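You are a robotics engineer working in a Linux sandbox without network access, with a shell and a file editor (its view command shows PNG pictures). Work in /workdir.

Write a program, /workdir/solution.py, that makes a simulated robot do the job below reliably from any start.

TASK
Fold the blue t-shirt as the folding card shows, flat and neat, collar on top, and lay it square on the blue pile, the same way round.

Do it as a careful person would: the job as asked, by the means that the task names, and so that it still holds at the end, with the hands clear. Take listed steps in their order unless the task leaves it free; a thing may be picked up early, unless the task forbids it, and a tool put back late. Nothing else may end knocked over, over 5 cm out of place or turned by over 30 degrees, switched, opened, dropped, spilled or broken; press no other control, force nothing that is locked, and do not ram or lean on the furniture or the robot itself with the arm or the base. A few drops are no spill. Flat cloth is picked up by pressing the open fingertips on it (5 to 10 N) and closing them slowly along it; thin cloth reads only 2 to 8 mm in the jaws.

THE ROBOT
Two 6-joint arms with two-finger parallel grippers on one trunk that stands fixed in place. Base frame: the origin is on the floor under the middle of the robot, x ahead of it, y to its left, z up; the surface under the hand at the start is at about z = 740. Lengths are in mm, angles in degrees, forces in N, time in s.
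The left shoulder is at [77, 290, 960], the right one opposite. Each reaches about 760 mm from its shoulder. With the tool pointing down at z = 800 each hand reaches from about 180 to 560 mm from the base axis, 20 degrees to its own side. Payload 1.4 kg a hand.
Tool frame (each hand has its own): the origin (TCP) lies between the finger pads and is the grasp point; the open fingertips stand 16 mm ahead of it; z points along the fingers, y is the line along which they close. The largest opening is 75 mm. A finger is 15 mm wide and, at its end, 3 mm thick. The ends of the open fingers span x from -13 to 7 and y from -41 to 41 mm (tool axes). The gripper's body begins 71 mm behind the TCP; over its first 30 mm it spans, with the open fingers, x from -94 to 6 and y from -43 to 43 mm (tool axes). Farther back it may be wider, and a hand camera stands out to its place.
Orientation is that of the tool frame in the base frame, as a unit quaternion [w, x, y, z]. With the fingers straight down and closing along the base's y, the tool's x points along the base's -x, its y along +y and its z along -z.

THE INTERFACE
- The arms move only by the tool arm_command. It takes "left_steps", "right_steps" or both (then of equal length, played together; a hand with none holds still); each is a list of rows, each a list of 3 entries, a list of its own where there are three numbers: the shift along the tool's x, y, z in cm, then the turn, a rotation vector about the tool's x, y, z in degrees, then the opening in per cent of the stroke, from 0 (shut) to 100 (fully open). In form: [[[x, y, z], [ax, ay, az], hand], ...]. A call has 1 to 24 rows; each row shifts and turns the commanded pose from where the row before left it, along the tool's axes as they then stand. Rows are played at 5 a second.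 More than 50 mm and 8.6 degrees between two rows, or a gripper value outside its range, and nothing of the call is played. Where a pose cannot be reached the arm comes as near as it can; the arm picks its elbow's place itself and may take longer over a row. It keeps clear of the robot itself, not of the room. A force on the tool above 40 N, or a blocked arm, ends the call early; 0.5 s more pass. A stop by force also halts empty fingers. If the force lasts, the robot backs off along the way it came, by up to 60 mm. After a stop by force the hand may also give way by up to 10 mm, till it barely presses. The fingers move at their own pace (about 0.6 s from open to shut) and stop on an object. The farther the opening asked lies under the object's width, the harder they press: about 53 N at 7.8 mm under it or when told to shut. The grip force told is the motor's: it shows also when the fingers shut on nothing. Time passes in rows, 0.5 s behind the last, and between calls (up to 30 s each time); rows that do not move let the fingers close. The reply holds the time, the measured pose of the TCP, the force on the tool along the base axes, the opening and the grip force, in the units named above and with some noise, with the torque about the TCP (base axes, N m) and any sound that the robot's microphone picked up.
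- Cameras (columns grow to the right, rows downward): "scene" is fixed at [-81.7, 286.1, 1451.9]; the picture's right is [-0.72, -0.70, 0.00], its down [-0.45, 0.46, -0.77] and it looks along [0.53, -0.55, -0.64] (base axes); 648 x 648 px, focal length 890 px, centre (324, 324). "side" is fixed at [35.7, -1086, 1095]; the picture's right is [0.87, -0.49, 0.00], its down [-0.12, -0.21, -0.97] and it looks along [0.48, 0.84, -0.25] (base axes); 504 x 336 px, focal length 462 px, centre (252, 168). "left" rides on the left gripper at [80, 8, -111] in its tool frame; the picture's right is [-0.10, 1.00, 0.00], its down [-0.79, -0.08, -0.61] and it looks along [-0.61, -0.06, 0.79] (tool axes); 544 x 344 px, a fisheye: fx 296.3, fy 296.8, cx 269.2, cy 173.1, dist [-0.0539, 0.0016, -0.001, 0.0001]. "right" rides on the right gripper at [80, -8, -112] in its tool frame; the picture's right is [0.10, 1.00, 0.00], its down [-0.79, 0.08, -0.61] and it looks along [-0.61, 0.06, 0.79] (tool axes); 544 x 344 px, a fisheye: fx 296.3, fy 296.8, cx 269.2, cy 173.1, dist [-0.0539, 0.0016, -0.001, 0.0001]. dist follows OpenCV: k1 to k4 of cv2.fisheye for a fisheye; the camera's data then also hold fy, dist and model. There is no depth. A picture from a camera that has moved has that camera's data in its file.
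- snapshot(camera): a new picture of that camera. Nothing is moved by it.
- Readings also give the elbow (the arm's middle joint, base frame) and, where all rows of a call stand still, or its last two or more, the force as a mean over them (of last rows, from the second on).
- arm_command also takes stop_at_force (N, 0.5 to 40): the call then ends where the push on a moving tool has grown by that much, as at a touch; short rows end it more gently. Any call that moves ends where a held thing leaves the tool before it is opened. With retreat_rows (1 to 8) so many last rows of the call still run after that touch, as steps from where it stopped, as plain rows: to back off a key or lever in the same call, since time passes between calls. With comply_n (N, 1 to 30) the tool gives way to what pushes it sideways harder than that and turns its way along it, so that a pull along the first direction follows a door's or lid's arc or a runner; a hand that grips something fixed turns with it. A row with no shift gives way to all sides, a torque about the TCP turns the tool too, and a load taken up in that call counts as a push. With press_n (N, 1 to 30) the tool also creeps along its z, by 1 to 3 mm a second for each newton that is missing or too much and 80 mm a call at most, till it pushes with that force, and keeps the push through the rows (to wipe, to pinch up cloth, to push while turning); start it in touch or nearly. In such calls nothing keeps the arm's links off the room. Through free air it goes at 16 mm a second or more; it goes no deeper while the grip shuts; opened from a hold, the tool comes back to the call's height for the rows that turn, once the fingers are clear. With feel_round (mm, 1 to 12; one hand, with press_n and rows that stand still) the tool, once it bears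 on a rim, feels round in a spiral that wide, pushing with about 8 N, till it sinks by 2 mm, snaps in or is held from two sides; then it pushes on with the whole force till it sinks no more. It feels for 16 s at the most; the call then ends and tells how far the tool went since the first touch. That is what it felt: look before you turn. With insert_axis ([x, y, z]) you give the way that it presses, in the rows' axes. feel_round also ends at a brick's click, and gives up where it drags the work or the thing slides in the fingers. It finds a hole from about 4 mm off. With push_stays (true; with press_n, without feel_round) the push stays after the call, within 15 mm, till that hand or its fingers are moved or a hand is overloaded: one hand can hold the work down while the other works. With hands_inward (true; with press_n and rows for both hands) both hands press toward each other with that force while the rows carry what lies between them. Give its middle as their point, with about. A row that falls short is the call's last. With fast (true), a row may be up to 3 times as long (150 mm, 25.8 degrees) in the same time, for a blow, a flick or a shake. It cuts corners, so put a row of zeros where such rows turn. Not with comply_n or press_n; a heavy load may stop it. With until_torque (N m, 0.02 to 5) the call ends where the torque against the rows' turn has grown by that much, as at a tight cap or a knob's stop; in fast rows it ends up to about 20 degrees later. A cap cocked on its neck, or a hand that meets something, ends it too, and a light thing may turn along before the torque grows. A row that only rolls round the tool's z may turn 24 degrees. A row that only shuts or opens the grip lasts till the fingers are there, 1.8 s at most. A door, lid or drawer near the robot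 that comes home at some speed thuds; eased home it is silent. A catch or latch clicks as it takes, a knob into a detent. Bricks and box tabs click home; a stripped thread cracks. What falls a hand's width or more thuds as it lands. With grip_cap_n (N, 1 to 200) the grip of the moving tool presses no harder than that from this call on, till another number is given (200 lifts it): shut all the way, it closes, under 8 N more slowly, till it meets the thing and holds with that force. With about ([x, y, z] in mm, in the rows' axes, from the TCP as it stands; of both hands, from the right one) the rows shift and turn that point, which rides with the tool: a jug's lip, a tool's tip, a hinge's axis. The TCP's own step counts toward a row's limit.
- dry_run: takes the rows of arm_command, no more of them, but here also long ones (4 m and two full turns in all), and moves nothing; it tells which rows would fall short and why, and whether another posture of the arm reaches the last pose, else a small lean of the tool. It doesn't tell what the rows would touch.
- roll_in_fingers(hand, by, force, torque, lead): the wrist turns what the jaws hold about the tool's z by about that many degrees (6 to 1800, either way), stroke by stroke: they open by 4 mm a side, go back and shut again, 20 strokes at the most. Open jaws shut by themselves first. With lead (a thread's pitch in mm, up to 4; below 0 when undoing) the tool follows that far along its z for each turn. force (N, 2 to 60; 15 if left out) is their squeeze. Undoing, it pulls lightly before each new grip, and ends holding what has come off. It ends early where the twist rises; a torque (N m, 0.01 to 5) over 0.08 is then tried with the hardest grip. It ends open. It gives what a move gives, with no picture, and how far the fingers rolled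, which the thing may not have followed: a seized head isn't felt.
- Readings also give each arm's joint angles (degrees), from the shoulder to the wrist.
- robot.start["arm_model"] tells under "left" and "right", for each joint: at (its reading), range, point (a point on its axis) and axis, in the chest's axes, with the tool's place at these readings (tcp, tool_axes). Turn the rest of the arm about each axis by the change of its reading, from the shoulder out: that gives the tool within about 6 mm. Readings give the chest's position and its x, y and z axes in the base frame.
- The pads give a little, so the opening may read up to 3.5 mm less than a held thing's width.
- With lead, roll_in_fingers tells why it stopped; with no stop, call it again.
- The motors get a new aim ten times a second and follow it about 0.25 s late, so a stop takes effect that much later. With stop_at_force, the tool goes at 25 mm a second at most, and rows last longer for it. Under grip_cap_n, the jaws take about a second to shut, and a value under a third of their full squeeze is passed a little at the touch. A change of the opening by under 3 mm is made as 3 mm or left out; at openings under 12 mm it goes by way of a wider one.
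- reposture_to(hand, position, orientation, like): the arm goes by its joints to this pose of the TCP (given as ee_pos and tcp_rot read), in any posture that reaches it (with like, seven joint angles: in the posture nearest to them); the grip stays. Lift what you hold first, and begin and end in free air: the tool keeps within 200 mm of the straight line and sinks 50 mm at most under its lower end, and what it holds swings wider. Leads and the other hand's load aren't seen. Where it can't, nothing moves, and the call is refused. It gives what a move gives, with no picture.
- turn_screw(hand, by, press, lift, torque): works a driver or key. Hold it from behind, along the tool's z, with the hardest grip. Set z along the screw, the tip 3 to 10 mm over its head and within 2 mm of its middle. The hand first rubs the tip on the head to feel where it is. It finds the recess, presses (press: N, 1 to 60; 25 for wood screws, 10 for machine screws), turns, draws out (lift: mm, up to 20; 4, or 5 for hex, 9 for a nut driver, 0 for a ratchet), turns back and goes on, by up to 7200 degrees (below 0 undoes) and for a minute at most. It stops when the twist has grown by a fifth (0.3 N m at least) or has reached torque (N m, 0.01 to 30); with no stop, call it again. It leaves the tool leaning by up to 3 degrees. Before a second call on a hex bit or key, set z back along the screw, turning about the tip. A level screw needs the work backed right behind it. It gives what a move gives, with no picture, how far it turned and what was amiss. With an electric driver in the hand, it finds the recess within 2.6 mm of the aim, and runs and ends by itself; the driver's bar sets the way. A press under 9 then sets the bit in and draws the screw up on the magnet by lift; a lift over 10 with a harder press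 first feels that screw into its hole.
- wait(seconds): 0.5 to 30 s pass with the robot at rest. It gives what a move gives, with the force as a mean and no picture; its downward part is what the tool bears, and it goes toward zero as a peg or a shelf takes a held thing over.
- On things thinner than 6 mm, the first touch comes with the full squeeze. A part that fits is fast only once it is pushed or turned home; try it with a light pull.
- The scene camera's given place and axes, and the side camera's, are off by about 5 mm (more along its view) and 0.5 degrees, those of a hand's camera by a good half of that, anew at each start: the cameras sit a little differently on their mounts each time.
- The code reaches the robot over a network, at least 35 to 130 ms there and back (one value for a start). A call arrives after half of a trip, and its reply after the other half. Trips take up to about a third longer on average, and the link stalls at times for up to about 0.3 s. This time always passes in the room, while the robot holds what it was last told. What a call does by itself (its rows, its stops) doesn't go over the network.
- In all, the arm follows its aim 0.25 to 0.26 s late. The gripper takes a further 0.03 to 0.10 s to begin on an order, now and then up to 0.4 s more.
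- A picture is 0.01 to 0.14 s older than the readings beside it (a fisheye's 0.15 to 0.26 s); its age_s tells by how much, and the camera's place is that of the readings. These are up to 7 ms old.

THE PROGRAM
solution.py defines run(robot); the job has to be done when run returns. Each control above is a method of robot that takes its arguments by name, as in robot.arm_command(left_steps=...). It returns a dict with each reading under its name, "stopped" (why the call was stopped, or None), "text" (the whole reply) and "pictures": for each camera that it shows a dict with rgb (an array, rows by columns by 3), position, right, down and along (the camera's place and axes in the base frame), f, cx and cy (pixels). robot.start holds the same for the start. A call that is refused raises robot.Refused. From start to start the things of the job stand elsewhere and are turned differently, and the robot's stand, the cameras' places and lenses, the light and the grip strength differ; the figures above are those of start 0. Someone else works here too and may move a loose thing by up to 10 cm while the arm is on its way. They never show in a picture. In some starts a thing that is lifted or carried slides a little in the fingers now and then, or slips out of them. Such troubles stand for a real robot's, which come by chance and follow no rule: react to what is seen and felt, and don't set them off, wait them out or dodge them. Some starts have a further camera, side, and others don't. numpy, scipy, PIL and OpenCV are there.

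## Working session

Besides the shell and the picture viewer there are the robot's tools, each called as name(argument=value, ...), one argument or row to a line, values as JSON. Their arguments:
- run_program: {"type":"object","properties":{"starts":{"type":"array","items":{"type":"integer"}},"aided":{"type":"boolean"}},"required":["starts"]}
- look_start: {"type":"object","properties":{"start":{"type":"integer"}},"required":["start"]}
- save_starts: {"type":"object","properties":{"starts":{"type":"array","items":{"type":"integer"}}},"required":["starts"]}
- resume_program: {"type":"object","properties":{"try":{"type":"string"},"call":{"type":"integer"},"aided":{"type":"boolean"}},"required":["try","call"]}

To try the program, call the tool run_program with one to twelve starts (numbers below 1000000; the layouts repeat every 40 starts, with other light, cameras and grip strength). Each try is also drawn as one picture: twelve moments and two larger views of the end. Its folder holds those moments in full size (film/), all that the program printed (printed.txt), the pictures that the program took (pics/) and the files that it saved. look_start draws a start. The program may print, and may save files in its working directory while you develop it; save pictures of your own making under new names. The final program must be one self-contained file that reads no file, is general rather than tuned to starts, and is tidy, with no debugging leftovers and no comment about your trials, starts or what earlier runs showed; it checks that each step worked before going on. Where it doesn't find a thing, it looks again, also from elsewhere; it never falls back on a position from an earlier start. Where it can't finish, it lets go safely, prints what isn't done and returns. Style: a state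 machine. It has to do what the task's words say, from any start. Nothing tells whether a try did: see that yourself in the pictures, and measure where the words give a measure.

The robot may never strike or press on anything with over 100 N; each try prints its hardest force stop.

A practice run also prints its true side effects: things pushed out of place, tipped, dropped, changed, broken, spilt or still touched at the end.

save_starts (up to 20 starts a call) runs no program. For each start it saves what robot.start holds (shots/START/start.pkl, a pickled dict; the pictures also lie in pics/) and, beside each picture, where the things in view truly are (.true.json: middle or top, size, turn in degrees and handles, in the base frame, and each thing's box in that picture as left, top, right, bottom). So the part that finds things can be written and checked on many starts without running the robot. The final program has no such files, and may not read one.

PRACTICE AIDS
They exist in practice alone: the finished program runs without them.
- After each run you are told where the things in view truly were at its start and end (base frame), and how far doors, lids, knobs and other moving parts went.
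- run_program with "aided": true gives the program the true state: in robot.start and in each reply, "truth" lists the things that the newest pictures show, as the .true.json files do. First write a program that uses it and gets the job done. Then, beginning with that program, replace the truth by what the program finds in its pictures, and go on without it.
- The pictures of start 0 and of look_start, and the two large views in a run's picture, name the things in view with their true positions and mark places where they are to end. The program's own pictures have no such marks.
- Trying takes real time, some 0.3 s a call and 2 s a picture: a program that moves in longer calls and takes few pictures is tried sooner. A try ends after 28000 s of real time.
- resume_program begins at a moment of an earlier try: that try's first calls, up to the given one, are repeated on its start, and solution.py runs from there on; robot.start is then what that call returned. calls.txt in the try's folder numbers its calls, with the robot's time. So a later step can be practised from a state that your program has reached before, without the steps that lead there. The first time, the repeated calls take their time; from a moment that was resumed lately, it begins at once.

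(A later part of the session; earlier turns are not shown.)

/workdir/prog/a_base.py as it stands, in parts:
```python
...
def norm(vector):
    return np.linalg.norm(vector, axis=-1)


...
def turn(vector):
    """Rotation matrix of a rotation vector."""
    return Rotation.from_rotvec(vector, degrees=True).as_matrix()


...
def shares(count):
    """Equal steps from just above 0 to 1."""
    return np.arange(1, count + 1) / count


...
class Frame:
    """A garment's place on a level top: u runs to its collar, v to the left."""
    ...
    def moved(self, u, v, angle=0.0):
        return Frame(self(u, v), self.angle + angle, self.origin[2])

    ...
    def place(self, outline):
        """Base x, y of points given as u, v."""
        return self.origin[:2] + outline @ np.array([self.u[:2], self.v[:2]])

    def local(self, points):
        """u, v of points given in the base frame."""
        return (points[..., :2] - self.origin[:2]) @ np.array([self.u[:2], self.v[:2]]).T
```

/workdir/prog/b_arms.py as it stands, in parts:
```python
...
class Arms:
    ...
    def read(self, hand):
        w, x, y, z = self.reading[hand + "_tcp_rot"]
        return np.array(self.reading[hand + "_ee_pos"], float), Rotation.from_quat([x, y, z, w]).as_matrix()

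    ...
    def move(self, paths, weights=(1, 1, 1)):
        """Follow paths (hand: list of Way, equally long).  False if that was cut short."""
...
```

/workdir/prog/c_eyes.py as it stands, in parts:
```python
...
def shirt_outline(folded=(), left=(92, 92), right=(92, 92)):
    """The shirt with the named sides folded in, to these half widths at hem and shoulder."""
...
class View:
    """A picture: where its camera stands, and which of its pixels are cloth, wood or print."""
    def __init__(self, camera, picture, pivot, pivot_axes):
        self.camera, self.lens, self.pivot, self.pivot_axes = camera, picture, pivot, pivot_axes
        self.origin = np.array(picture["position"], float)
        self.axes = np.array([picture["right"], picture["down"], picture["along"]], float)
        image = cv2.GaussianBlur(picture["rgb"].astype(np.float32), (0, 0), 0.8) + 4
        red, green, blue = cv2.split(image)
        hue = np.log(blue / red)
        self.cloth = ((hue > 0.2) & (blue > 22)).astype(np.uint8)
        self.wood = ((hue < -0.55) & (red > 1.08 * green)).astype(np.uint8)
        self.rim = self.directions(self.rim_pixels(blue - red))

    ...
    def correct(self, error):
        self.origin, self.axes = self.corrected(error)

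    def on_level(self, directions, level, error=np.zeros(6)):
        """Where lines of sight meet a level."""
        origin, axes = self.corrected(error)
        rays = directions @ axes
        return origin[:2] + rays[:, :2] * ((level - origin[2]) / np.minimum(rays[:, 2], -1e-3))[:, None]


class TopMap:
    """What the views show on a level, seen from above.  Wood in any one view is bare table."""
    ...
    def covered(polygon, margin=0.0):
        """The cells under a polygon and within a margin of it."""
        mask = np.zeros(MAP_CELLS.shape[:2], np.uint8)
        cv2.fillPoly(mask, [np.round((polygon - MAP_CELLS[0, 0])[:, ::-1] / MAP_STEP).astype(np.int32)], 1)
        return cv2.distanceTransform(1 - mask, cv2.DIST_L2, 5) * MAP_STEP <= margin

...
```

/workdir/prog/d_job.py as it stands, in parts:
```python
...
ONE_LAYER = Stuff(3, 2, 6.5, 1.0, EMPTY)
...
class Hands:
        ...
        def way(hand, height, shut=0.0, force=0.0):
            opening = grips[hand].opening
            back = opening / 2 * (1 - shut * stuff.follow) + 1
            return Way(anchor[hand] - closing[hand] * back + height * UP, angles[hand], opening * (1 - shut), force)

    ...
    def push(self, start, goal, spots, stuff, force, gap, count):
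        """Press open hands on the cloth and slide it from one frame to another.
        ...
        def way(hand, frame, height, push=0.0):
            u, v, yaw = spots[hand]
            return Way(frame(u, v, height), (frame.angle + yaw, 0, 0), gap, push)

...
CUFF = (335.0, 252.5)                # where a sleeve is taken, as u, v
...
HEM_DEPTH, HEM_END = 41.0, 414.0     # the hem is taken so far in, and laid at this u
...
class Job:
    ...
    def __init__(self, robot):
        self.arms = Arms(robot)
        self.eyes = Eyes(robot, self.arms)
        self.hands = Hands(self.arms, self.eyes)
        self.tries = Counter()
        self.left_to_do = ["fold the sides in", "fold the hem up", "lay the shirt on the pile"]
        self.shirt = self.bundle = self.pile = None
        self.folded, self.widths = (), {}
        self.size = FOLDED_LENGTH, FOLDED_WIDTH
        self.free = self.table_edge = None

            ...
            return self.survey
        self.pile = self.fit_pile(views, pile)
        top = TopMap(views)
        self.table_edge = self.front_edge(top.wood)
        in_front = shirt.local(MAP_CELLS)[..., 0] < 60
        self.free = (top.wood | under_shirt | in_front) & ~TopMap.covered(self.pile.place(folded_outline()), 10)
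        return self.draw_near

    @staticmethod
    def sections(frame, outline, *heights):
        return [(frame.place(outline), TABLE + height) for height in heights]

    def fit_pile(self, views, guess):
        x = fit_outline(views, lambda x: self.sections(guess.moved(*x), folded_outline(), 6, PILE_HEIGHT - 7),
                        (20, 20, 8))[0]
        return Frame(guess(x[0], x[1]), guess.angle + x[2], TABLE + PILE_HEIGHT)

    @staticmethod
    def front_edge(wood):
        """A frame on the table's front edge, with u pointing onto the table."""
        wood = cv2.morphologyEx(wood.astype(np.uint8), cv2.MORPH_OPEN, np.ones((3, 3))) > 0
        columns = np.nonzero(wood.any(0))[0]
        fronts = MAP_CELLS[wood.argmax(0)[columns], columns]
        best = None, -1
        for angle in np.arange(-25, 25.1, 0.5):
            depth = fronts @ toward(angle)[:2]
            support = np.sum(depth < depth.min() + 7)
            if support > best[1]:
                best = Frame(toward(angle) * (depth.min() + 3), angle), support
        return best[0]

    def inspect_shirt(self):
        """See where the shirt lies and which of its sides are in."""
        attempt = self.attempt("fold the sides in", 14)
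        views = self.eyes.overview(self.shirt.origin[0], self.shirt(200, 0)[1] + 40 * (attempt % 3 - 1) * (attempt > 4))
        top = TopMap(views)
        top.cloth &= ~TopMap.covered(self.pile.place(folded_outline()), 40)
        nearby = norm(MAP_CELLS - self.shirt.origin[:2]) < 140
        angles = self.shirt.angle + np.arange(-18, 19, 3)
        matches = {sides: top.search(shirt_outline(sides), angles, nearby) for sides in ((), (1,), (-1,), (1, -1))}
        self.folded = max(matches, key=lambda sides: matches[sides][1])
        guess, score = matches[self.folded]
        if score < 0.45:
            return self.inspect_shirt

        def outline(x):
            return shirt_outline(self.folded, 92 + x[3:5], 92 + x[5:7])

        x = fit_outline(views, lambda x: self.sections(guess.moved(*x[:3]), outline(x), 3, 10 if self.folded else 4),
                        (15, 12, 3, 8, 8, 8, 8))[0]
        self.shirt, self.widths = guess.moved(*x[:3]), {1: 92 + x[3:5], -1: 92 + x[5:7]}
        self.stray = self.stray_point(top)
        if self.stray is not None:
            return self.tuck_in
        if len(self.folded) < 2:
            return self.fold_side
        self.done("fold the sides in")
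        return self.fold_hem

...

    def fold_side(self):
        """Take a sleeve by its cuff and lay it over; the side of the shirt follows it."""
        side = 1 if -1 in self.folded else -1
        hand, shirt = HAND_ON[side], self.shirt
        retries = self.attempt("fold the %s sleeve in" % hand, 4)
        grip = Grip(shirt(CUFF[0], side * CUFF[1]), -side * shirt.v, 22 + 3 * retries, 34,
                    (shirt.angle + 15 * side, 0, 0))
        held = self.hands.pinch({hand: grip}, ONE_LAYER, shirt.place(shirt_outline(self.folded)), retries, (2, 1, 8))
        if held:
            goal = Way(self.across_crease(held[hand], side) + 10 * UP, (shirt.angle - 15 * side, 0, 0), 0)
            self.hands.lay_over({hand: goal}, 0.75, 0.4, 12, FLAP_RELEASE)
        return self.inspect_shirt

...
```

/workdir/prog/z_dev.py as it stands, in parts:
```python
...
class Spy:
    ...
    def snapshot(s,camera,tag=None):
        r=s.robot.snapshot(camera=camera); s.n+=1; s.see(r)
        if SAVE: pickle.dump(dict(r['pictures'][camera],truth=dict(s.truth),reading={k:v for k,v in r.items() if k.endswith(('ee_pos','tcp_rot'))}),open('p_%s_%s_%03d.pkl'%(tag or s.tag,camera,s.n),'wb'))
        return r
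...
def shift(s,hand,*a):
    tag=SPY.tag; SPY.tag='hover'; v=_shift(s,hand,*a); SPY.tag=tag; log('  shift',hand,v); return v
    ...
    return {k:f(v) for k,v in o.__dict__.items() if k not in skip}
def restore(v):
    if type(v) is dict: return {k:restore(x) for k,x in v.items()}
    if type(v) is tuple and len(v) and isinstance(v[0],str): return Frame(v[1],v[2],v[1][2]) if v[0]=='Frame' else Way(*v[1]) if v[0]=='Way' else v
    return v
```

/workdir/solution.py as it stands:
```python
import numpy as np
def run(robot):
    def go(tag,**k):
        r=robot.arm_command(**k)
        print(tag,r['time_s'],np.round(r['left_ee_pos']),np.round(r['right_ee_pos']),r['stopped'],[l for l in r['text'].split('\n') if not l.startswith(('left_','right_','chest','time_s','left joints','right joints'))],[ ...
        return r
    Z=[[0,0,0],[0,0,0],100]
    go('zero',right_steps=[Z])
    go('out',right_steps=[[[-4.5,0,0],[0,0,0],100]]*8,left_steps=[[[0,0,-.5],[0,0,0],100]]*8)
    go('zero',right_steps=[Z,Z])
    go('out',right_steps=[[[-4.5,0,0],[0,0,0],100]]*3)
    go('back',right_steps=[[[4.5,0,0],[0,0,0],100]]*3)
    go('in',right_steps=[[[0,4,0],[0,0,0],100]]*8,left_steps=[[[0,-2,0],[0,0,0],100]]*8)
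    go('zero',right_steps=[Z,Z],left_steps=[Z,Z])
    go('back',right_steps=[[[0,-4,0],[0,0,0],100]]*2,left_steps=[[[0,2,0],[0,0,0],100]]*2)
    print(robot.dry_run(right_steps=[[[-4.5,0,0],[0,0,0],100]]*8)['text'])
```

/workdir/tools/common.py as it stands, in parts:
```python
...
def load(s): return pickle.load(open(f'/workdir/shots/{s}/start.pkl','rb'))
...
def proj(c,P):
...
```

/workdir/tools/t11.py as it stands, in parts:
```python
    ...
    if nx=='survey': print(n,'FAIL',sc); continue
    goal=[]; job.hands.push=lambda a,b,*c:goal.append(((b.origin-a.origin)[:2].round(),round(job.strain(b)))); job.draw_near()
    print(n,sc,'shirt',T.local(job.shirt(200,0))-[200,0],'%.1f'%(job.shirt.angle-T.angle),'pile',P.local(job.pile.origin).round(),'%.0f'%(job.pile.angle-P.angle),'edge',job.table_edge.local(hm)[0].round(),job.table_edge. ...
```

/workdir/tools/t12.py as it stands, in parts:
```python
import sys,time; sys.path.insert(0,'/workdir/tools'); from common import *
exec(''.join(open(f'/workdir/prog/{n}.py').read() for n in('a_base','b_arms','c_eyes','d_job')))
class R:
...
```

View /workdir/v/a2.png

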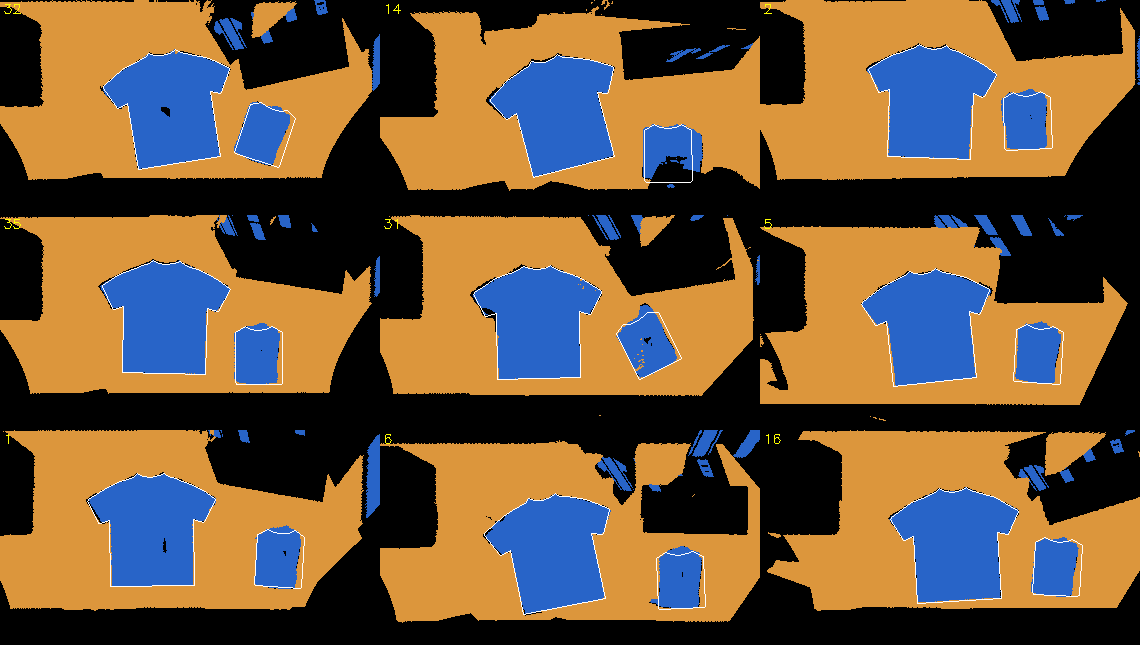

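```bash
cd /workdir/prog && python3 - <<'E'
s=open('d_job.py').read()
a=s.index('    @staticmethod\n    def strain'); b=s.index('    def fold_side')
s=s[:a]+'''    @staticmethod
    def reach(shirt, u, v):
        """How far the arm that has farther to go must reach for the point u, v of its own side."""
        return max(norm((shirt(u, side * v) - SHOULDER[HAND_ON[side]])[:2]) for side in (1, -1))

    def strain(self, shirt):
        """By how much folding the sleeves would overstretch an arm, with the shirt in this place."""
        return max(self.reach(shirt, CUFF[0], 235) - 565, self.reach(shirt, CUFF[0], -60) - 655)

    def draw_near(self):
        """Slide the spread shirt over the free table, if it lies too far off to be folded well."""
        shirt, outline = self.shirt, shirt_outline()
        if self.strain(shirt) < 18:
            return self.fold_side
        blocked = ~(self.free | TopMap.covered(shirt.place(outline), 35))

        def cost(goal):
            return max(self.strain(goal), -5) + norm(goal.origin - shirt.origin) / 8 + abs(goal.angle - shirt.angle) / 2

        def fits(goal):
            border = goal.place(outline)
            return (self.table_edge.local(border)[:, 0].min() > 5 and border[:, 0].min() > 170
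                    and np.sum(TopMap.covered(border, 35) & blocked) < 12)

        goals = [Frame(shirt.origin + (dx, dy, 0), shirt.angle + angle)
                 for dx in range(-100, 1, 10) for dy in range(-100, 101, 10) for angle in range(-12, 13, 4)]
        goal = next(filter(fits, sorted(goals, key=cost)), shirt)
        if cost(goal) > cost(shirt) - 8:
            return self.fold_side
        self.hands.push(shirt, goal, {hand: (30, 130 * SIDE[hand], -60 * SIDE[hand]) for hand in HANDS},
                        ONE_LAYER, 3.5, 60, 10)
        self.shirt = goal
        return self.inspect_shirt

'''+s[b:]
s=s.replace('''            return self.inspect_shirt
        goals = {HAND_ON[side]: Way(shirt(HEM_END''','''            return self.inspect_shirt
        pull = min(1.1 * (self.reach(shirt, HEM_END - HEM_DEPTH, apart) - 575), shirt.origin[0] - 185)
        if pull > 12:
            ways = {hand: self.arms.way[hand]._replace(force=0) for hand in HANDS}
            self.arms.move({hand: [way._replace(tip=way.tip + 12 * UP - pull * share * shirt.u)
                                   for share in np.linspace(0, 1, 7)] for hand, way in ways.items()}, (2, 3, 1))
            shirt = self.shirt = shirt.moved(-pull, 0)
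        goals = {HAND_ON[side]: Way(shirt(HEM_END''')
s=s.replace("self.free = self.table_edge = None","self.free = self.table_edge = self.stray = self.stage = None")
open('d_job.py','w').write(s)
E
cd /workdir; sed -i "s/goal.append(((b.origin-a.origin)\[:2\].round(),round(job.strain(b))))/goal.append(((b.origin-a.origin)[:2].round(),round(b.angle-a.angle),'from',round(job.strain(a))))/" tools/t11.py; python3 tools/t11.py 2>&1 | grep from | sed 's/  */ /g; s/\[.*edge//'
cat > tools/mk.sh <<'E'
#!/bin/bash
# mk.sh [variant file]: dev build;  mk.sh final: the plain program
cd /workdir; if [ "$1" = final ]; then cat prog/[a-d]_*.py > solution.py; else cat prog/[a-d]_*.py prog/z_dev.py $1 > solution.py; fi; python3 -m py_compile solution.py
E
chmod +x tools/mk.sh; tools/mk.sh
```

```text
1  86.0 0.0 strain 14 [ -70. -100.] -4 from 143 2s
2  77.0 1.0 strain 26 [-70. -30.] 4 from 89 3s
5  80.0 0.0 strain -10 [-70. 0.] -8 from 65 2s
6  55.0 0.0 strain -6 [-20. -10.] -4 from 26 2s
8  75.0 -0.5 strain -9 [-50. -50.] 0 from 61 2s
12  70.0 -1.0 strain -9 [-20. -20.] 0 from 19 3s
14  86.0 0.0 strain -6 [-50. 20.] -8 from 68 3s
15  105.0 2.0 strain -6 [-40. -40.] 0 from 51 4s
21  124.0 -7.0 strain -8 [-30. -10.] 0 from 23 4s
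26  72.0 2.0 strain -7 [-20. -40.] 0 from 36 3s
31  66.0 -0.5 strain 21 [-50. -70.] 0 from 104 3s
32  61.0 0.5 strain 27 [-50. 20.] -8 from 73 4s
33  49.0 -1.0 strain -5 [-20. -20.] -12 from 60 3s
35  77.0 0.5 strain 21 [-60. -70.] 4 from 100 3s
37  65.0 0.0 strain -5 [-40. -20.] 0 from 39 2s
```

run_program(
  starts=[24,7,3,32,35,25],
  aided=true,
)

```text
start 24: the program ran to its end; ended at 183 s after 110 calls; force stops 0; side effects: none; picture: runs/017_start24/film.png
truly, at the start (base frame, mm): blue t-shirt middle [433.0, 17.0, 742.0], its own corners (two of the hem, then the upper outer ends) [[215.0, -166.0, 742.0], [190.0, 166.0, 742.0], [528.0, 278.0, 743.0], [567.0, -226.0, 743.0]], the middle of its top edge [635.0, 33.0, 742.0], 100% lying open; folded blue t-shirt middle [335.0, -365.0, 792.0], turned -71.0 degrees; folded blue t-shirt middle [346.0, -364.0, 771.0], turned -70.0 degrees; folded blue t-shirt middle [338.0, -359.0, 750.0], turned -72.0 degrees
truly, at the end (base frame, mm): blue t-shirt middle [325.0, -363.0, 809.0], its own corners (two of the hem, then the upper outer ends) [[353.0, -258.0, 771.0], [405.0, -442.0, 804.0], [389.0, -337.0, 803.0], [397.0, -278.0, 806.0]], the middle of its top edge [448.0, -330.0, 802.0], 36% lying open; folded blue t-shirt middle [335.0, -365.0, 792.0], turned -71.0 degrees; folded blue t-shirt middle [346.0, -364.0, 771.0], turned -70.0 degrees; folded blue t-shirt middle [338.0, -359.0, 750.0], turned -72.0 degrees; folding card middle [708.0, -466.0, 873.0], turned -94.0 degrees

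start 7: the program ran to its end; ended at 168 s after 107 calls; force stops 0; side effects: none; picture: runs/017_start7/film.png
truly, at the start (base frame, mm): blue t-shirt middle [447.0, 48.0, 742.0], its own corners (two of the hem, then the upper outer ends) [[206.0, -104.0, 742.0], [226.0, 228.0, 742.0], [576.0, 294.0, 743.0], [547.0, -210.0, 743.0]], the middle of its top edge [650.0, 37.0, 742.0], 100% lying open; folded blue t-shirt middle [323.0, -371.0, 792.0], turned -87.0 degrees; folded blue t-shirt middle [336.0, -370.0, 771.0], turned -86.0 degrees; folded blue t-shirt middle [330.0, -367.0, 750.0], turned -89.0 degrees
truly, at the end (base frame, mm): blue t-shirt middle [307.0, -361.0, 813.0], its own corners (two of the hem, then the upper outer ends) [[392.0, -293.0, 822.0], [404.0, -491.0, 779.0], [358.0, -341.0, 809.0], [346.0, -385.0, 812.0]], the middle of its top edge [409.0, -321.0, 806.0], 31% lying open; folded blue t-shirt middle [323.0, -371.0, 792.0], turned -87.0 degrees; folded blue t-shirt middle [336.0, -370.0, 771.0], turned -86.0 degrees; folded blue t-shirt middle [330.0, -367.0, 750.0], turned -89.0 degrees

start 3: the program ran to its end; ended at 107 s after 70 calls; force stops 0; side effects: none; picture: runs/017_start3/film.png
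truly, at the start (base frame, mm): blue t-shirt middle [425.0, 40.0, 742.0], its own corners (two of the hem, then the upper outer ends) [[196.0, -131.0, 742.0], [191.0, 202.0, 742.0], [534.0, 293.0, 742.0], [544.0, -210.0, 743.0]], the middle of its top edge [628.0, 43.0, 742.0], 100% lying open; folded blue t-shirt middle [378.0, -363.0, 792.0], turned -109.0 degrees; folded blue t-shirt middle [386.0, -370.0, 771.0], turned -107.0 degrees; folded blue t-shirt middle [382.0, -361.0, 750.0], turned -110.0 degrees
truly, at the end (base frame, mm): blue t-shirt middle [435.0, 41.0, 747.0], its own corners (two of the hem, then the upper outer ends) [[205.0, -29.0, 747.0], [210.0, 127.0, 746.0], [556.0, 1.0, 754.0], [544.0, 96.0, 755.0]], the middle of its top edge [635.0, 29.0, 742.0], 56% lying open; folded blue t-shirt middle [378.0, -363.0, 792.0], turned -109.0 degrees; folded blue t-shirt middle [386.0, -370.0, 771.0], turned -107.0 degrees; folded blue t-shirt middle [382.0, -361.0, 750.0], turned -110.0 degrees; folding card middle [702.0, -445.0, 873.0], turned -83.0 degrees

start 32: the program ran to its end; ended at 96 s after 63 calls; force stops 1, the hardest at 40 N; side effects: none; picture: runs/017_start32/film.png
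truly, at the start (base frame, mm): blue t-shirt middle [536.0, 72.0, 742.0], its own corners (two of the hem, then the upper outer ends) [[332.0, -127.0, 742.0], [282.0, 202.0, 742.0], [612.0, 338.0, 743.0], [687.0, -161.0, 743.0]], the middle of its top edge [737.0, 102.0, 742.0], 100% lying open; folded blue t-shirt middle [420.0, -295.0, 792.0], turned -108.0 degrees; folded blue t-shirt middle [428.0, -303.0, 771.0], turned -107.0 degrees; folded blue t-shirt middle [424.0, -294.0, 750.0], turned -110.0 degrees
truly, at the end (base frame, mm): blue t-shirt middle [515.0, 100.0, 744.0], its own corners (two of the hem, then the upper outer ends) [[298.0, -43.0, 747.0], [274.0, 217.0, 742.0], [589.0, 310.0, 745.0], [626.0, 122.0, 751.0]], the middle of its top edge [715.0, 95.0, 742.0], 81% lying open; folded blue t-shirt middle [420.0, -295.0, 792.0], turned -108.0 degrees; folded blue t-shirt middle [428.0, -303.0, 771.0], turned -107.0 degrees; folded blue t-shirt middle [424.0, -294.0, 750.0], turned -110.0 degrees

start 35: the program ran to its end; ended at 137 s after 91 calls; force stops 0; side effects: none; picture: runs/017_start35/film.png
truly, at the start (base frame, mm): blue t-shirt middle [555.0, 94.0, 742.0], its own corners (two of the hem, then the upper outer ends) [[319.0, -66.0, 742.0], [328.0, 267.0, 742.0], [677.0, 343.0, 743.0], [663.0, -162.0, 743.0]], the middle of its top edge [758.0, 88.0, 742.0], 100% lying open; folded blue t-shirt middle [390.0, -273.0, 792.0], turned -89.0 degrees; folded blue t-shirt middle [403.0, -273.0, 771.0], turned -88.0 degrees; folded blue t-shirt middle [394.0, -269.0, 750.0], turned -90.0 degrees
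truly, at the end (base frame, mm): blue t-shirt middle [524.0, 76.0, 746.0], its own corners (two of the hem, then the upper outer ends) [[309.0, -31.0, 747.0], [288.0, 125.0, 748.0], [647.0, 61.0, 759.0], [635.0, 105.0, 756.0]], the middle of its top edge [720.0, 92.0, 742.0], 58% lying open; folded blue t-shirt middle [390.0, -273.0, 792.0], turned -89.0 degrees; folded blue t-shirt middle [403.0, -273.0, 771.0], turned -88.0 degrees; folded blue t-shirt middle [394.0, -269.0, 750.0], turned -90.0 degrees

start 25: the program ran to its end; ended at 107 s after 70 calls; force stops 0; side effects: none; picture: runs/017_start25/film.png
truly, at the start (base frame, mm): blue t-shirt middle [444.0, 54.0, 742.0], its own corners (two of the hem, then the upper outer ends) [[211.0, -110.0, 742.0], [215.0, 223.0, 742.0], [559.0, 304.0, 741.0], [556.0, -200.0, 743.0]], the middle of its top edge [647.0, 52.0, 742.0], 100% lying open; folded blue t-shirt middle [330.0, -392.0, 792.0], turned -86.0 degrees; folded blue t-shirt middle [343.0, -389.0, 771.0], turned -85.0 degrees; folded blue t-shirt middle [337.0, -386.0, 750.0], turned -87.0 degrees
truly, at the end (base frame, mm): blue t-shirt middle [454.0, 53.0, 747.0], its own corners (two of the hem, then the upper outer ends) [[231.0, -21.0, 747.0], [226.0, 109.0, 747.0], [577.0, 2.0, 758.0], [578.0, 98.0, 755.0]], the middle of its top edge [651.0, 52.0, 742.0], 52% lying open; folded blue t-shirt middle [330.0, -392.0, 792.0], turned -86.0 degrees; folded blue t-shirt middle [343.0, -389.0, 771.0], turned -85.0 degrees; folded blue t-shirt middle [337.0, -386.0, 750.0], turned -87.0 degrees
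```

```bash
cd /workdir; head -62 runs/017_start3/log.txt | cut -c1-230; tail -5 runs/017_start3/log.txt | cut -c1-200
```

```text
== survey call 0 t0 real0
 #1 travel t1 | r [260 -135 969] A[0 0 0] e[-1 -1 0] r[0 -0 -0] F[3 2 2] g75.0 | l [260 135 969] A[0 0 0] e[-1 1 -0] r[-1 -0 -0] F[3 -2 1] g75.0 
 search [200 48] 0 0.88
 search [384 -360] -15 0.89
 errors {'left': array([-3.4, 0.2, -1.6, 0 , 0 , 0 ]), 'right': array([-1 , 1 , -2.9, 0 , 0 , 0 ]), 'scene': array([-0.2, 0 , -0.1, 0.1, -3.9, 0 ])} edge (array([142.4, 3.7]), 1.5) strain -34
 shirt [195 38.4] 1.5 () {} None
 T survey own [[-3, -169, 3], [0, 164, 3], [346, 246, 3], [342, -257, 4]] neck [433, -7, 3] corners [[-3, -169], [342, -257], [346, 246], [0, 164]] top 10
 pile [393.2 -367.5] -18.4 ERR (array([15.9, 0.7]), 0.6)
== draw_near call 4 t1 real12
== fold_side call 4 t1 real12
 #5 travel t7 | r [537 -201 819] A[-13 6 0] e[0 -1 -2] r[1 0 0] F[-6 -1 -1] g33.8 | l [300 330 910] A[0 0 0] e[-2 4 -4] r[0 -1 1] F[-2 -1 0] g75.0 
 #6 pinch t9 | r [537 -201 762] A[-13 4 0] e[-4 -2 -1] r[1 -1 -1] F[-2 0 3] g33.8 
 shift right -3.0
 #8 pinch t10 | r [538 -204 741] A[-13 4 0] e[0 0 -0] r[1 -1 -1] F[-5 -1 8] g33.8 
 #9 pinch t12 | r [542 -188 741] A[-13 4 0] e[-2 -6 0] r[-1 -1 -1] F[6 -1 9] g3.7 
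 #10 lay_over t16 | r [543 89 749] A[10 28 14] e[-1 0 8] r[0 -0 0] F[-4 -4 2] g3.7 
 #11 lay_over t18 | r [544 119 819] A[10 34 16] e[-1 -0 -6] r[0 -0 -0] F[1 -0 -1] g31.9 
== inspect_shirt call 11 t18 real141
 #12 travel t21 | r [240 -91 939] A[0 0 0] e[3 1 1] r[-1 1 0] F[3 1 1] g74.7 | l [240 179 939] A[0 0 0] e[-1 2 -1] r[0 -0 0] F[0 1 -3] g75.0 
 search [204 32] 5 0.68
 search [196 100] 8 0.78
 search [200 44] 2 0.90
 search [200 48] 2 0.65
 shirt [204.1 32.1] 1.5 (-1,) {1: array([92., 92]), -1: array([77.5, 72.5])} None
 T inspect_shirt own [[-4, -66, 8], [-1, 168, 3], [345, 244, 2], [337, 69, 13]] neck [428, -4, 3] corners [[-3, -89], [422, -86], [345, 244], [-1, 168]] top 28
== fold_side call 15 t21 real150
 #16 travel t26 | r [290 -310 910] A[0 0 0] e[-4 -0 -5] r[-0 -1 -0] F[-3 0 -1] g74.7 | l [533 290 819] A[17 4 0] e[2 3 -5] r[-1 1 0] F[-6 0 -2] g34.1 
 #17 pinch t28 | l [533 290 762] A[17 0 0] e[-3 2 -5] r[-1 -0 0] F[-6 -1 0] g34.1 
 shift left 4.0
 #19 pinch t29 | l [534 286 741] A[17 0 0] e[2 2 -2] r[-1 0 0] F[-8 1 9] g33.8 
 #20 pinch t32 | l [538 269 741] A[17 2 0] e[0 5 0] r[1 -0 1] F[-7 2 5] g1.9 
 #21 lay_over t36 | l [554 7 749] A[-9 20 -10] e[1 3 7] r[1 0 0] F[-6 4 3] g1.9 
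 #22 lay_over t38 | l [556 -23 819] A[-9 25 -12] e[5 -1 1] r[-0 1 -0] F[3 -2 1] g32.2 
== inspect_shirt call 22 t38 real238
 #23 travel t41 | r [240 -98 939] A[0 0 0] e[-4 -1 -1] r[-0 -1 0] F[-2 -3 -2] g74.7 | l [240 172 939] A[0 0 0] e[0 -0 2] r[1 0 -0] F[2 0 0] g74.7 
 search [204 56] -4 0.48
 search [204 56] -1 0.64
 search [204 44] -4 0.64
 search [204 52] -1 0.91
 shirt [209.5 44.7] -0.7 (1, -1) {1: array([103.7, 103.9]), -1: array([92.3, 81.8])} None
 T inspect_shirt own [[-4, -75, 9], [-1, 87, 8], [347, -39, 15], [334, 56, 16]] neck [426, -10, 3] corners [[-4, -100], [423, -92], [415, 91], [0, 101]] top 27
== fold_hem call 26 t41 real248
 #27 travel t47 | r [231 -24 819] A[89 30 0] e[0 -1 -1] r[1 -0 -0] F[-0 1 2] g35.6 | l [233 124 819] A[-91 30 0] e[1 -0 -2] r[-0 -0 0] F[-1 -0 2] g35.6 
 #28 pinch t49 | r [231 -24 769] A[89 30 0] e[-3 -4 -2] r[1 -1 0] F[-1 1 2] g35.6 | l [233 124 769] A[-91 30 0] e[-4 2 -3] r[-1 -0 -0] F[0 -0 1] g35.6 
 shift left None
 #30 let_go t50 | r [231 -24 839] A[89 30 0] e[12 14 10] r[1 3 -2] F[-2 -1 -1] g35.6 | l [233 124 839] A[-91 30 0] e[14 -9 6] r[-1 2 3] F[-1 -1 -2] g35.6 
== inspect_shirt call 30 t50 real268
 #31 travel t54 | r [240 -93 939] A[0 0 0] e[0 -2 -2] r[0 0 -1] F[-2 -2 -1] g74.7 | l [240 177 939] A[0 0 0] e[0 -1 -3] r[-0 -0 1] F[-3 1 -2] g74.7 
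 search [204 32] 2 0.49
 search [204 52] 2 0.64
 search [204 44] -1 0.65
 search [204 52] -1 0.90
 shirt [209.4 46.2] -0.8 (1, -1) {1: array([100.6, 102.9]), -1: array([95.2, 84.1])} None
 T inspect_shirt own [[-3, -76, 8], [-1, 83, 7], [347, -40, 15], [334, 54, 16]] neck [426, -11, 3] corners [[-4, -100], [423, -93], [415, 90], [-1, 98]] top 27
== fold_hem call 34 t54 real278
 #35 travel t59 | r [230 -25 819] A[89 30 0] e[-1 -4 -2] r[-1 -1 0] F[-0 1 2] g36.0 | l [232 123 819] A[-91 30 0] e[-1 3 -3] r[1 -1 -0] F[-0 -1 2] g35.6 
 #36 pinch t61 | r [230 -25 769] A[89 30 0] e[-3 -2 -3] r[1 -1 0] F[-2 0 1] g36.0 | l [232 123 769] A[-91 30 0] e[-4 2 -2] r[-1 -1 -0] F[-1 -1 1] g35.6 
 shift left None
 #38 let_go t62 | r [230 -25 839] A[89 30 0] e[11 13 8] r[1 3 -2] F[-1 -0 -1] g36.0 | l [232 123 839] A[-91 30 0] e[15 -9 5] r[-1 2 3] F[-1 0 -1] g35.6 
== inspect_shirt call 38 t62 real295
 #39 travel t66 | r [240 -92 939] A[0 0 0] e[1 -1 -1] r[0 0 -1] F[-2 -2 -1] g75.0 | l [240 178 939] A[0 0 0] e[0 -0 -3] r[-0 0 0] F[-3 1 -1] g74.7 
 search [204 36] 2 0.49
== fold_hem call 66 t101 real391
GIVEUP could not fold the hem up
 #67 let_go t105 | r [240 -131 1009] A[0 2 2] e[3 4 3] r[-1 1 1] F[-2 0 -0] g75.0 | l [240 139 1009] A[0 2 -3] e[2 -3 3] r[1 1 -1] F[-2 0 -1] g74.7 
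 #68 travel t106 | r [290 -310 910] A[0 0 0] e[-2 2 -0] r[-1 -0 0] F[0 0 1] g75.0 | l [300 330 910] A[0 0 0] e[-3 -1 -2] r[1 -0 0] F[0 -0 1] g74.7 
END t106 real396 ['fold the hem up', 'lay the shirt on the pile']
```

```bash
cd /workdir; cat > tools/dv.py <<'E'
# helpers to rebuild Views from a dev run
import sys,time; sys.path.insert(0,'/workdir/tools'); from common import *
exec(''.join(open(f'/workdir/prog/{n}.py').read() for n in('a_base','b_arms','c_eyes','d_job')))
_z=open('/workdir/prog/z_dev.py').read(); exec(_z[_z.index('def restore'):])
def states(run,s): return [(int(f[-7:-4]),pickle.load(open(f,'rb'))) for f in sorted(glob.glob(f'/workdir/runs/{run}_start{s}/s_*.pkl'))]
def pics(run,s,a=0,b=999): return [(int(f[-7:-4]),f.split('_')[-2],f) for f in sorted(glob.glob(f'/workdir/runs/{run}_start{s}/p_*.pkl'),key=lambda f:f[-7:]) if a<int(f[-7:-4])<=b]
def mkview(f,cam,error):
    p=pickle.load(open(f,'rb'))
    if cam in HANDS:
        w,x,y,z=p['reading'][cam+'_tcp_rot']; piv=np.array(p['reading'][cam+'_ee_pos']),Rotation.from_quat([x,y,z,w]).as_matrix()
    else: piv=np.array(p['position']),np.eye(3)
    v=View(cam,p,*piv); v.correct(error[cam]); return v
COL={'left':(0,0,255),'right':(0,200,0),'scene':(255,0,255)}
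def plan(views,F,level,polys=(),R=(-40,490,-280,280),k=1.):
    im=np.full((int((R[1]-R[0])*k),int((R[3]-R[2])*k),3),255,np.uint8); px=lambda q:np.c_[(R[3]-q[:,1])*k,(R[1]-q[:,0])*k].round().astype(np.int32)
    for p in polys: cv2.polylines(im,[px(F.local(p))],1,(170,170,170))
    for v in views:
        for x,y in px(F.local(v.on_level(v.rim,level))):
            if 0<=y<im.shape[0] and 0<=x<im.shape[1]: im[y,x]=COL[v.camera]
    t=views[0].lens['truth'].get('shirt')
    if t:
        for p in px(F.local(np.array(t['corners']+[t['neck']]))): cv2.drawMarker(im,tuple(map(int,p)),(0,0,0),cv2.MARKER_CROSS,7)
    return im
def shot(v,H):
    im=v.lens['rgb'][:,:,::-1]; im=im[::-1,::-1] if v.camera in HANDS else im
    return cv2.resize(np.ascontiguousarray(im),(im.shape[1]*H//im.shape[0],H),interpolation=cv2.INTER_AREA)
def grid(rows,out):
    rows=[np.hstack([np.pad(i,((0,max(j.shape[0] for j in r)-i.shape[0]),(0,0),(0,0))) for i in r]) for r in rows]; w=max(r.shape[1] for r in rows)
    cv2.imwrite(out,np.vstack([np.pad(r,((0,0),(0,w-r.shape[1]),(0,0))) for r in rows]))
E
cat > tools/t13.py <<'E'
from dv import *
S=dict(states('017',3)); err=S[26]['eyes']['error']; r=[]
for a,b in((0,4),(11,15),(22,26)):
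    V=[mkview(f,c,err) for n,c,f in pics('017',3,a,b)]; j=restore(S[b]['job']); F=j['shirt']
    r.append(plan(V,F,TABLE+4,[F.place(shirt_outline(j['folded'],j['widths'].get(1,0*UP[:2]),j['widths'].get(-1,0*UP[:2])))],k=.8))
H=[mkview(f,c,err) for n,c,f in pics('017',3,26,30)]
grid([r,[shot(v,220) for v in V+H]],'v/a3.png')
E
python3 tools/t13.py
```

```text
Traceback (most recent call last):
  File "/workdir/tools/t13.py", line 4, in <module>
    V=[mkview(f,c,err) for n,c,f in pics('017',3,a,b)]; j=restore(S[b]['job']); F=j['shirt']
       ~~~~~~^^^^^^^^^
  File "/workdir/tools/dv.py", line 10, in mkview
    w,x,y,z=p['reading'][cam+'_tcp_rot']; piv=np.array(p['reading'][cam+'_ee_pos']),Rotation.from_quat([x,y,z,w]).as_matrix()
            ~~~~~~~~~~~~^^^^^^^^^^^^^^^^
KeyError: 'left_tcp_rot'
```

View /workdir/v/a3.png

```text
The path /workdir/v/a3.png does not exist. Please provide a valid path.
```

```bash
cd /workdir; python3 - <<'E'
s=open('tools/dv.py').read()
s=s.replace("""w,x,y,z=p['reading'][cam+'_tcp_rot']; piv=np.array(p['reading'][cam+'_ee_pos']),Rotation.from_quat([x,y,z,w]).as_matrix()""",
"""sg=SIDE[cam]; M=np.array([[-.10*sg,1,0],[-.79,-.08*sg,-.61],[-.61,-.06*sg,.79]]); R=Rotation.from_matrix(np.array([p['right'],p['down'],p['along']]).T@M).as_matrix(); piv=p['position']-R@np.array([80,8*sg,-111.5]),R""")
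open('tools/dv.py','w').write(s)
s=open('prog/z_dev.py').read()
s=s.replace(",reading={k:v for k,v in r.items() if k.endswith(('ee_pos','tcp_rot'))})",")")
open('prog/z_dev.py','w').write(s)
E
python3 tools/t13.py
```

```text
(no output)
```

View /workdir/v/a3.png

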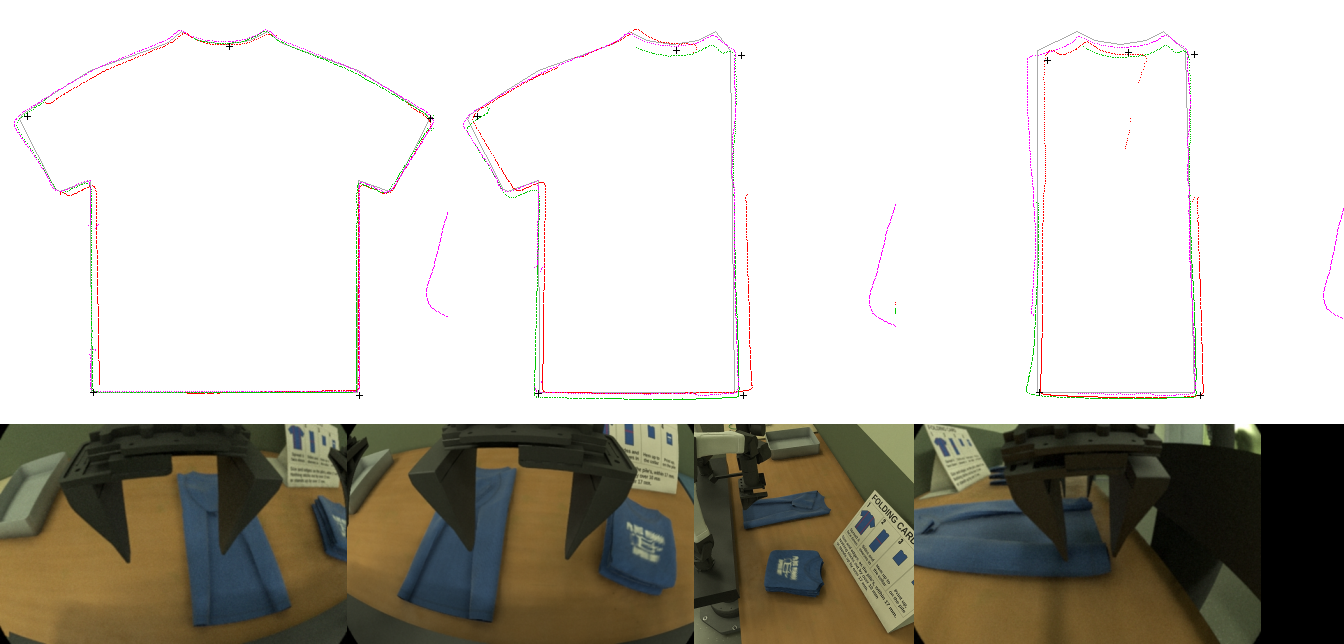

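```bash
cd /workdir; cat >> tools/dv.py <<'E'
def overlay(v,pts,H=344,gain=True):
    im=v.lens['rgb'][:,:,::-1].astype(np.float32); im=np.ascontiguousarray(np.clip(im*(min(2.5,200/np.percentile(im.max(2),85)) if gain else 1),0,255).astype(np.uint8))
    c=dict(v.lens,position=v.origin,right=v.axes[0],down=v.axes[1],along=v.axes[2])
    for u in proj(c,pts):
        if abs(u).max()<2000: cv2.circle(im,tuple(int(round(x)) for x in u),1,(0,255,255),-1)
    if len(v.rim):
        for u in proj(c,v.origin+v.rim@v.axes*100).round().astype(int):
            if 0<=u[1]<im.shape[0] and 0<=u[0]<im.shape[1]: im[u[1],u[0]]=(0,0,255)
    im=im[::-1,::-1] if v.camera in HANDS else im
    return cv2.resize(np.ascontiguousarray(im),(im.shape[1]*H//im.shape[0],H),interpolation=cv2.INTER_AREA)
def dense(poly,z,step=10):
    return np.array([np.r_[mix(a,b,s),z] for a,b in zip(poly,np.roll(poly,-1,0)) for s in shares(int(norm(b-a)/step)+1)])
E
cat > tools/t13.py <<'E'
from dv import *
rows=[]
for s in (3,25,24):
    S=states('017',s); k=[i for i,(n,d) in enumerate(S) if d['name']=='fold_hem'][0]; err=S[k][1]['eyes']['error']
    for i in range(k,len(S)-1):
        H=[mkview(f,c,err) for n,c,f in pics('017',s,S[i][0],S[i+1][0]) if 'hover' in f]
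        if H and S[i][1]['name']=='fold_hem' and (s!=24 or len(H)==2): break
    rows+=[overlay(v,np.vstack([dense(np.array(v.lens['truth']['shirt']['corners'])[:,:2],742),v.pivot+v.pivot_axes@turn(err[v.camera][:3])@FINGERTIP])) for v in H]
grid([rows[:2],rows[2:4]],'v/a3.png')
E
python3 tools/t13.py; grep -h -c "shift.*None" runs/017*/log.txt; grep -h "errors" runs/017*/log.txt | cut -c1-200
```

```text
3
5
5
3
5
1
 errors {'left': array([-0.5, -2.1, -5.1, 0 , 0 , 0 ]), 'right': array([-0.2, -1.8, 6.5, 0 , 0 , 0 ]), 'scene': array([-0.2, 0.2, 0.1, -2.3, -6.2, -1.1])} edge (array([141.9, -1.2]), -0.5) strain -45
 errors {'left': array([-1.3, -0.6, 0.3, 0 , 0 , 0 ]), 'right': array([-0.2, 0.8, -1.4, 0 , 0 , 0 ]), 'scene': array([0.8, -0.4, 0 , -2.2, -5.1, 3.8])} edge (array([150.5, -1.3]), -0.5) strain -9
 errors {'left': array([-3.4, 0.2, -1.6, 0 , 0 , 0 ]), 'right': array([-1 , 1 , -2.9, 0 , 0 , 0 ]), 'scene': array([-0.2, 0 , -0.1, 0.1, -3.9, 0 ])} edge (array([142.4, 3.7]), 1.5) strain -34
 errors {'left': array([2.5, -3.7, 0.3, 0 , 0 , 0 ]), 'right': array([1.7, 2.4, 3.9, 0 , 0 , 0 ]), 'scene': array([0.1, 0 , 0.5, -2.1, -2.6, 2.3])} edge (array([241.4, 2.1]), 0.5) strain 73
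 errors {'left': array([1.9, 2.1, -2 , 0 , 0 , 0 ]), 'right': array([3.6, 1.2, -0.1, 0 , 0 , 0 ]), 'scene': array([-0.2, -0.1, -0.3, 1.6, -0.3, -0.2])} edge (array([243.5, 2.1]), 0.5) strain 99
 errors {'left': array([-2.2, -1.5, -3.2, 0 , 0 , 0 ]), 'right': array([0 , 0.4, -5.1, 0 , 0 , 0 ]), 'scene': array([0.2, 0.2, 0.2, -6.4, -11.8, 1.4])} edge (array([147., 0]), 0.0) strain -13
```

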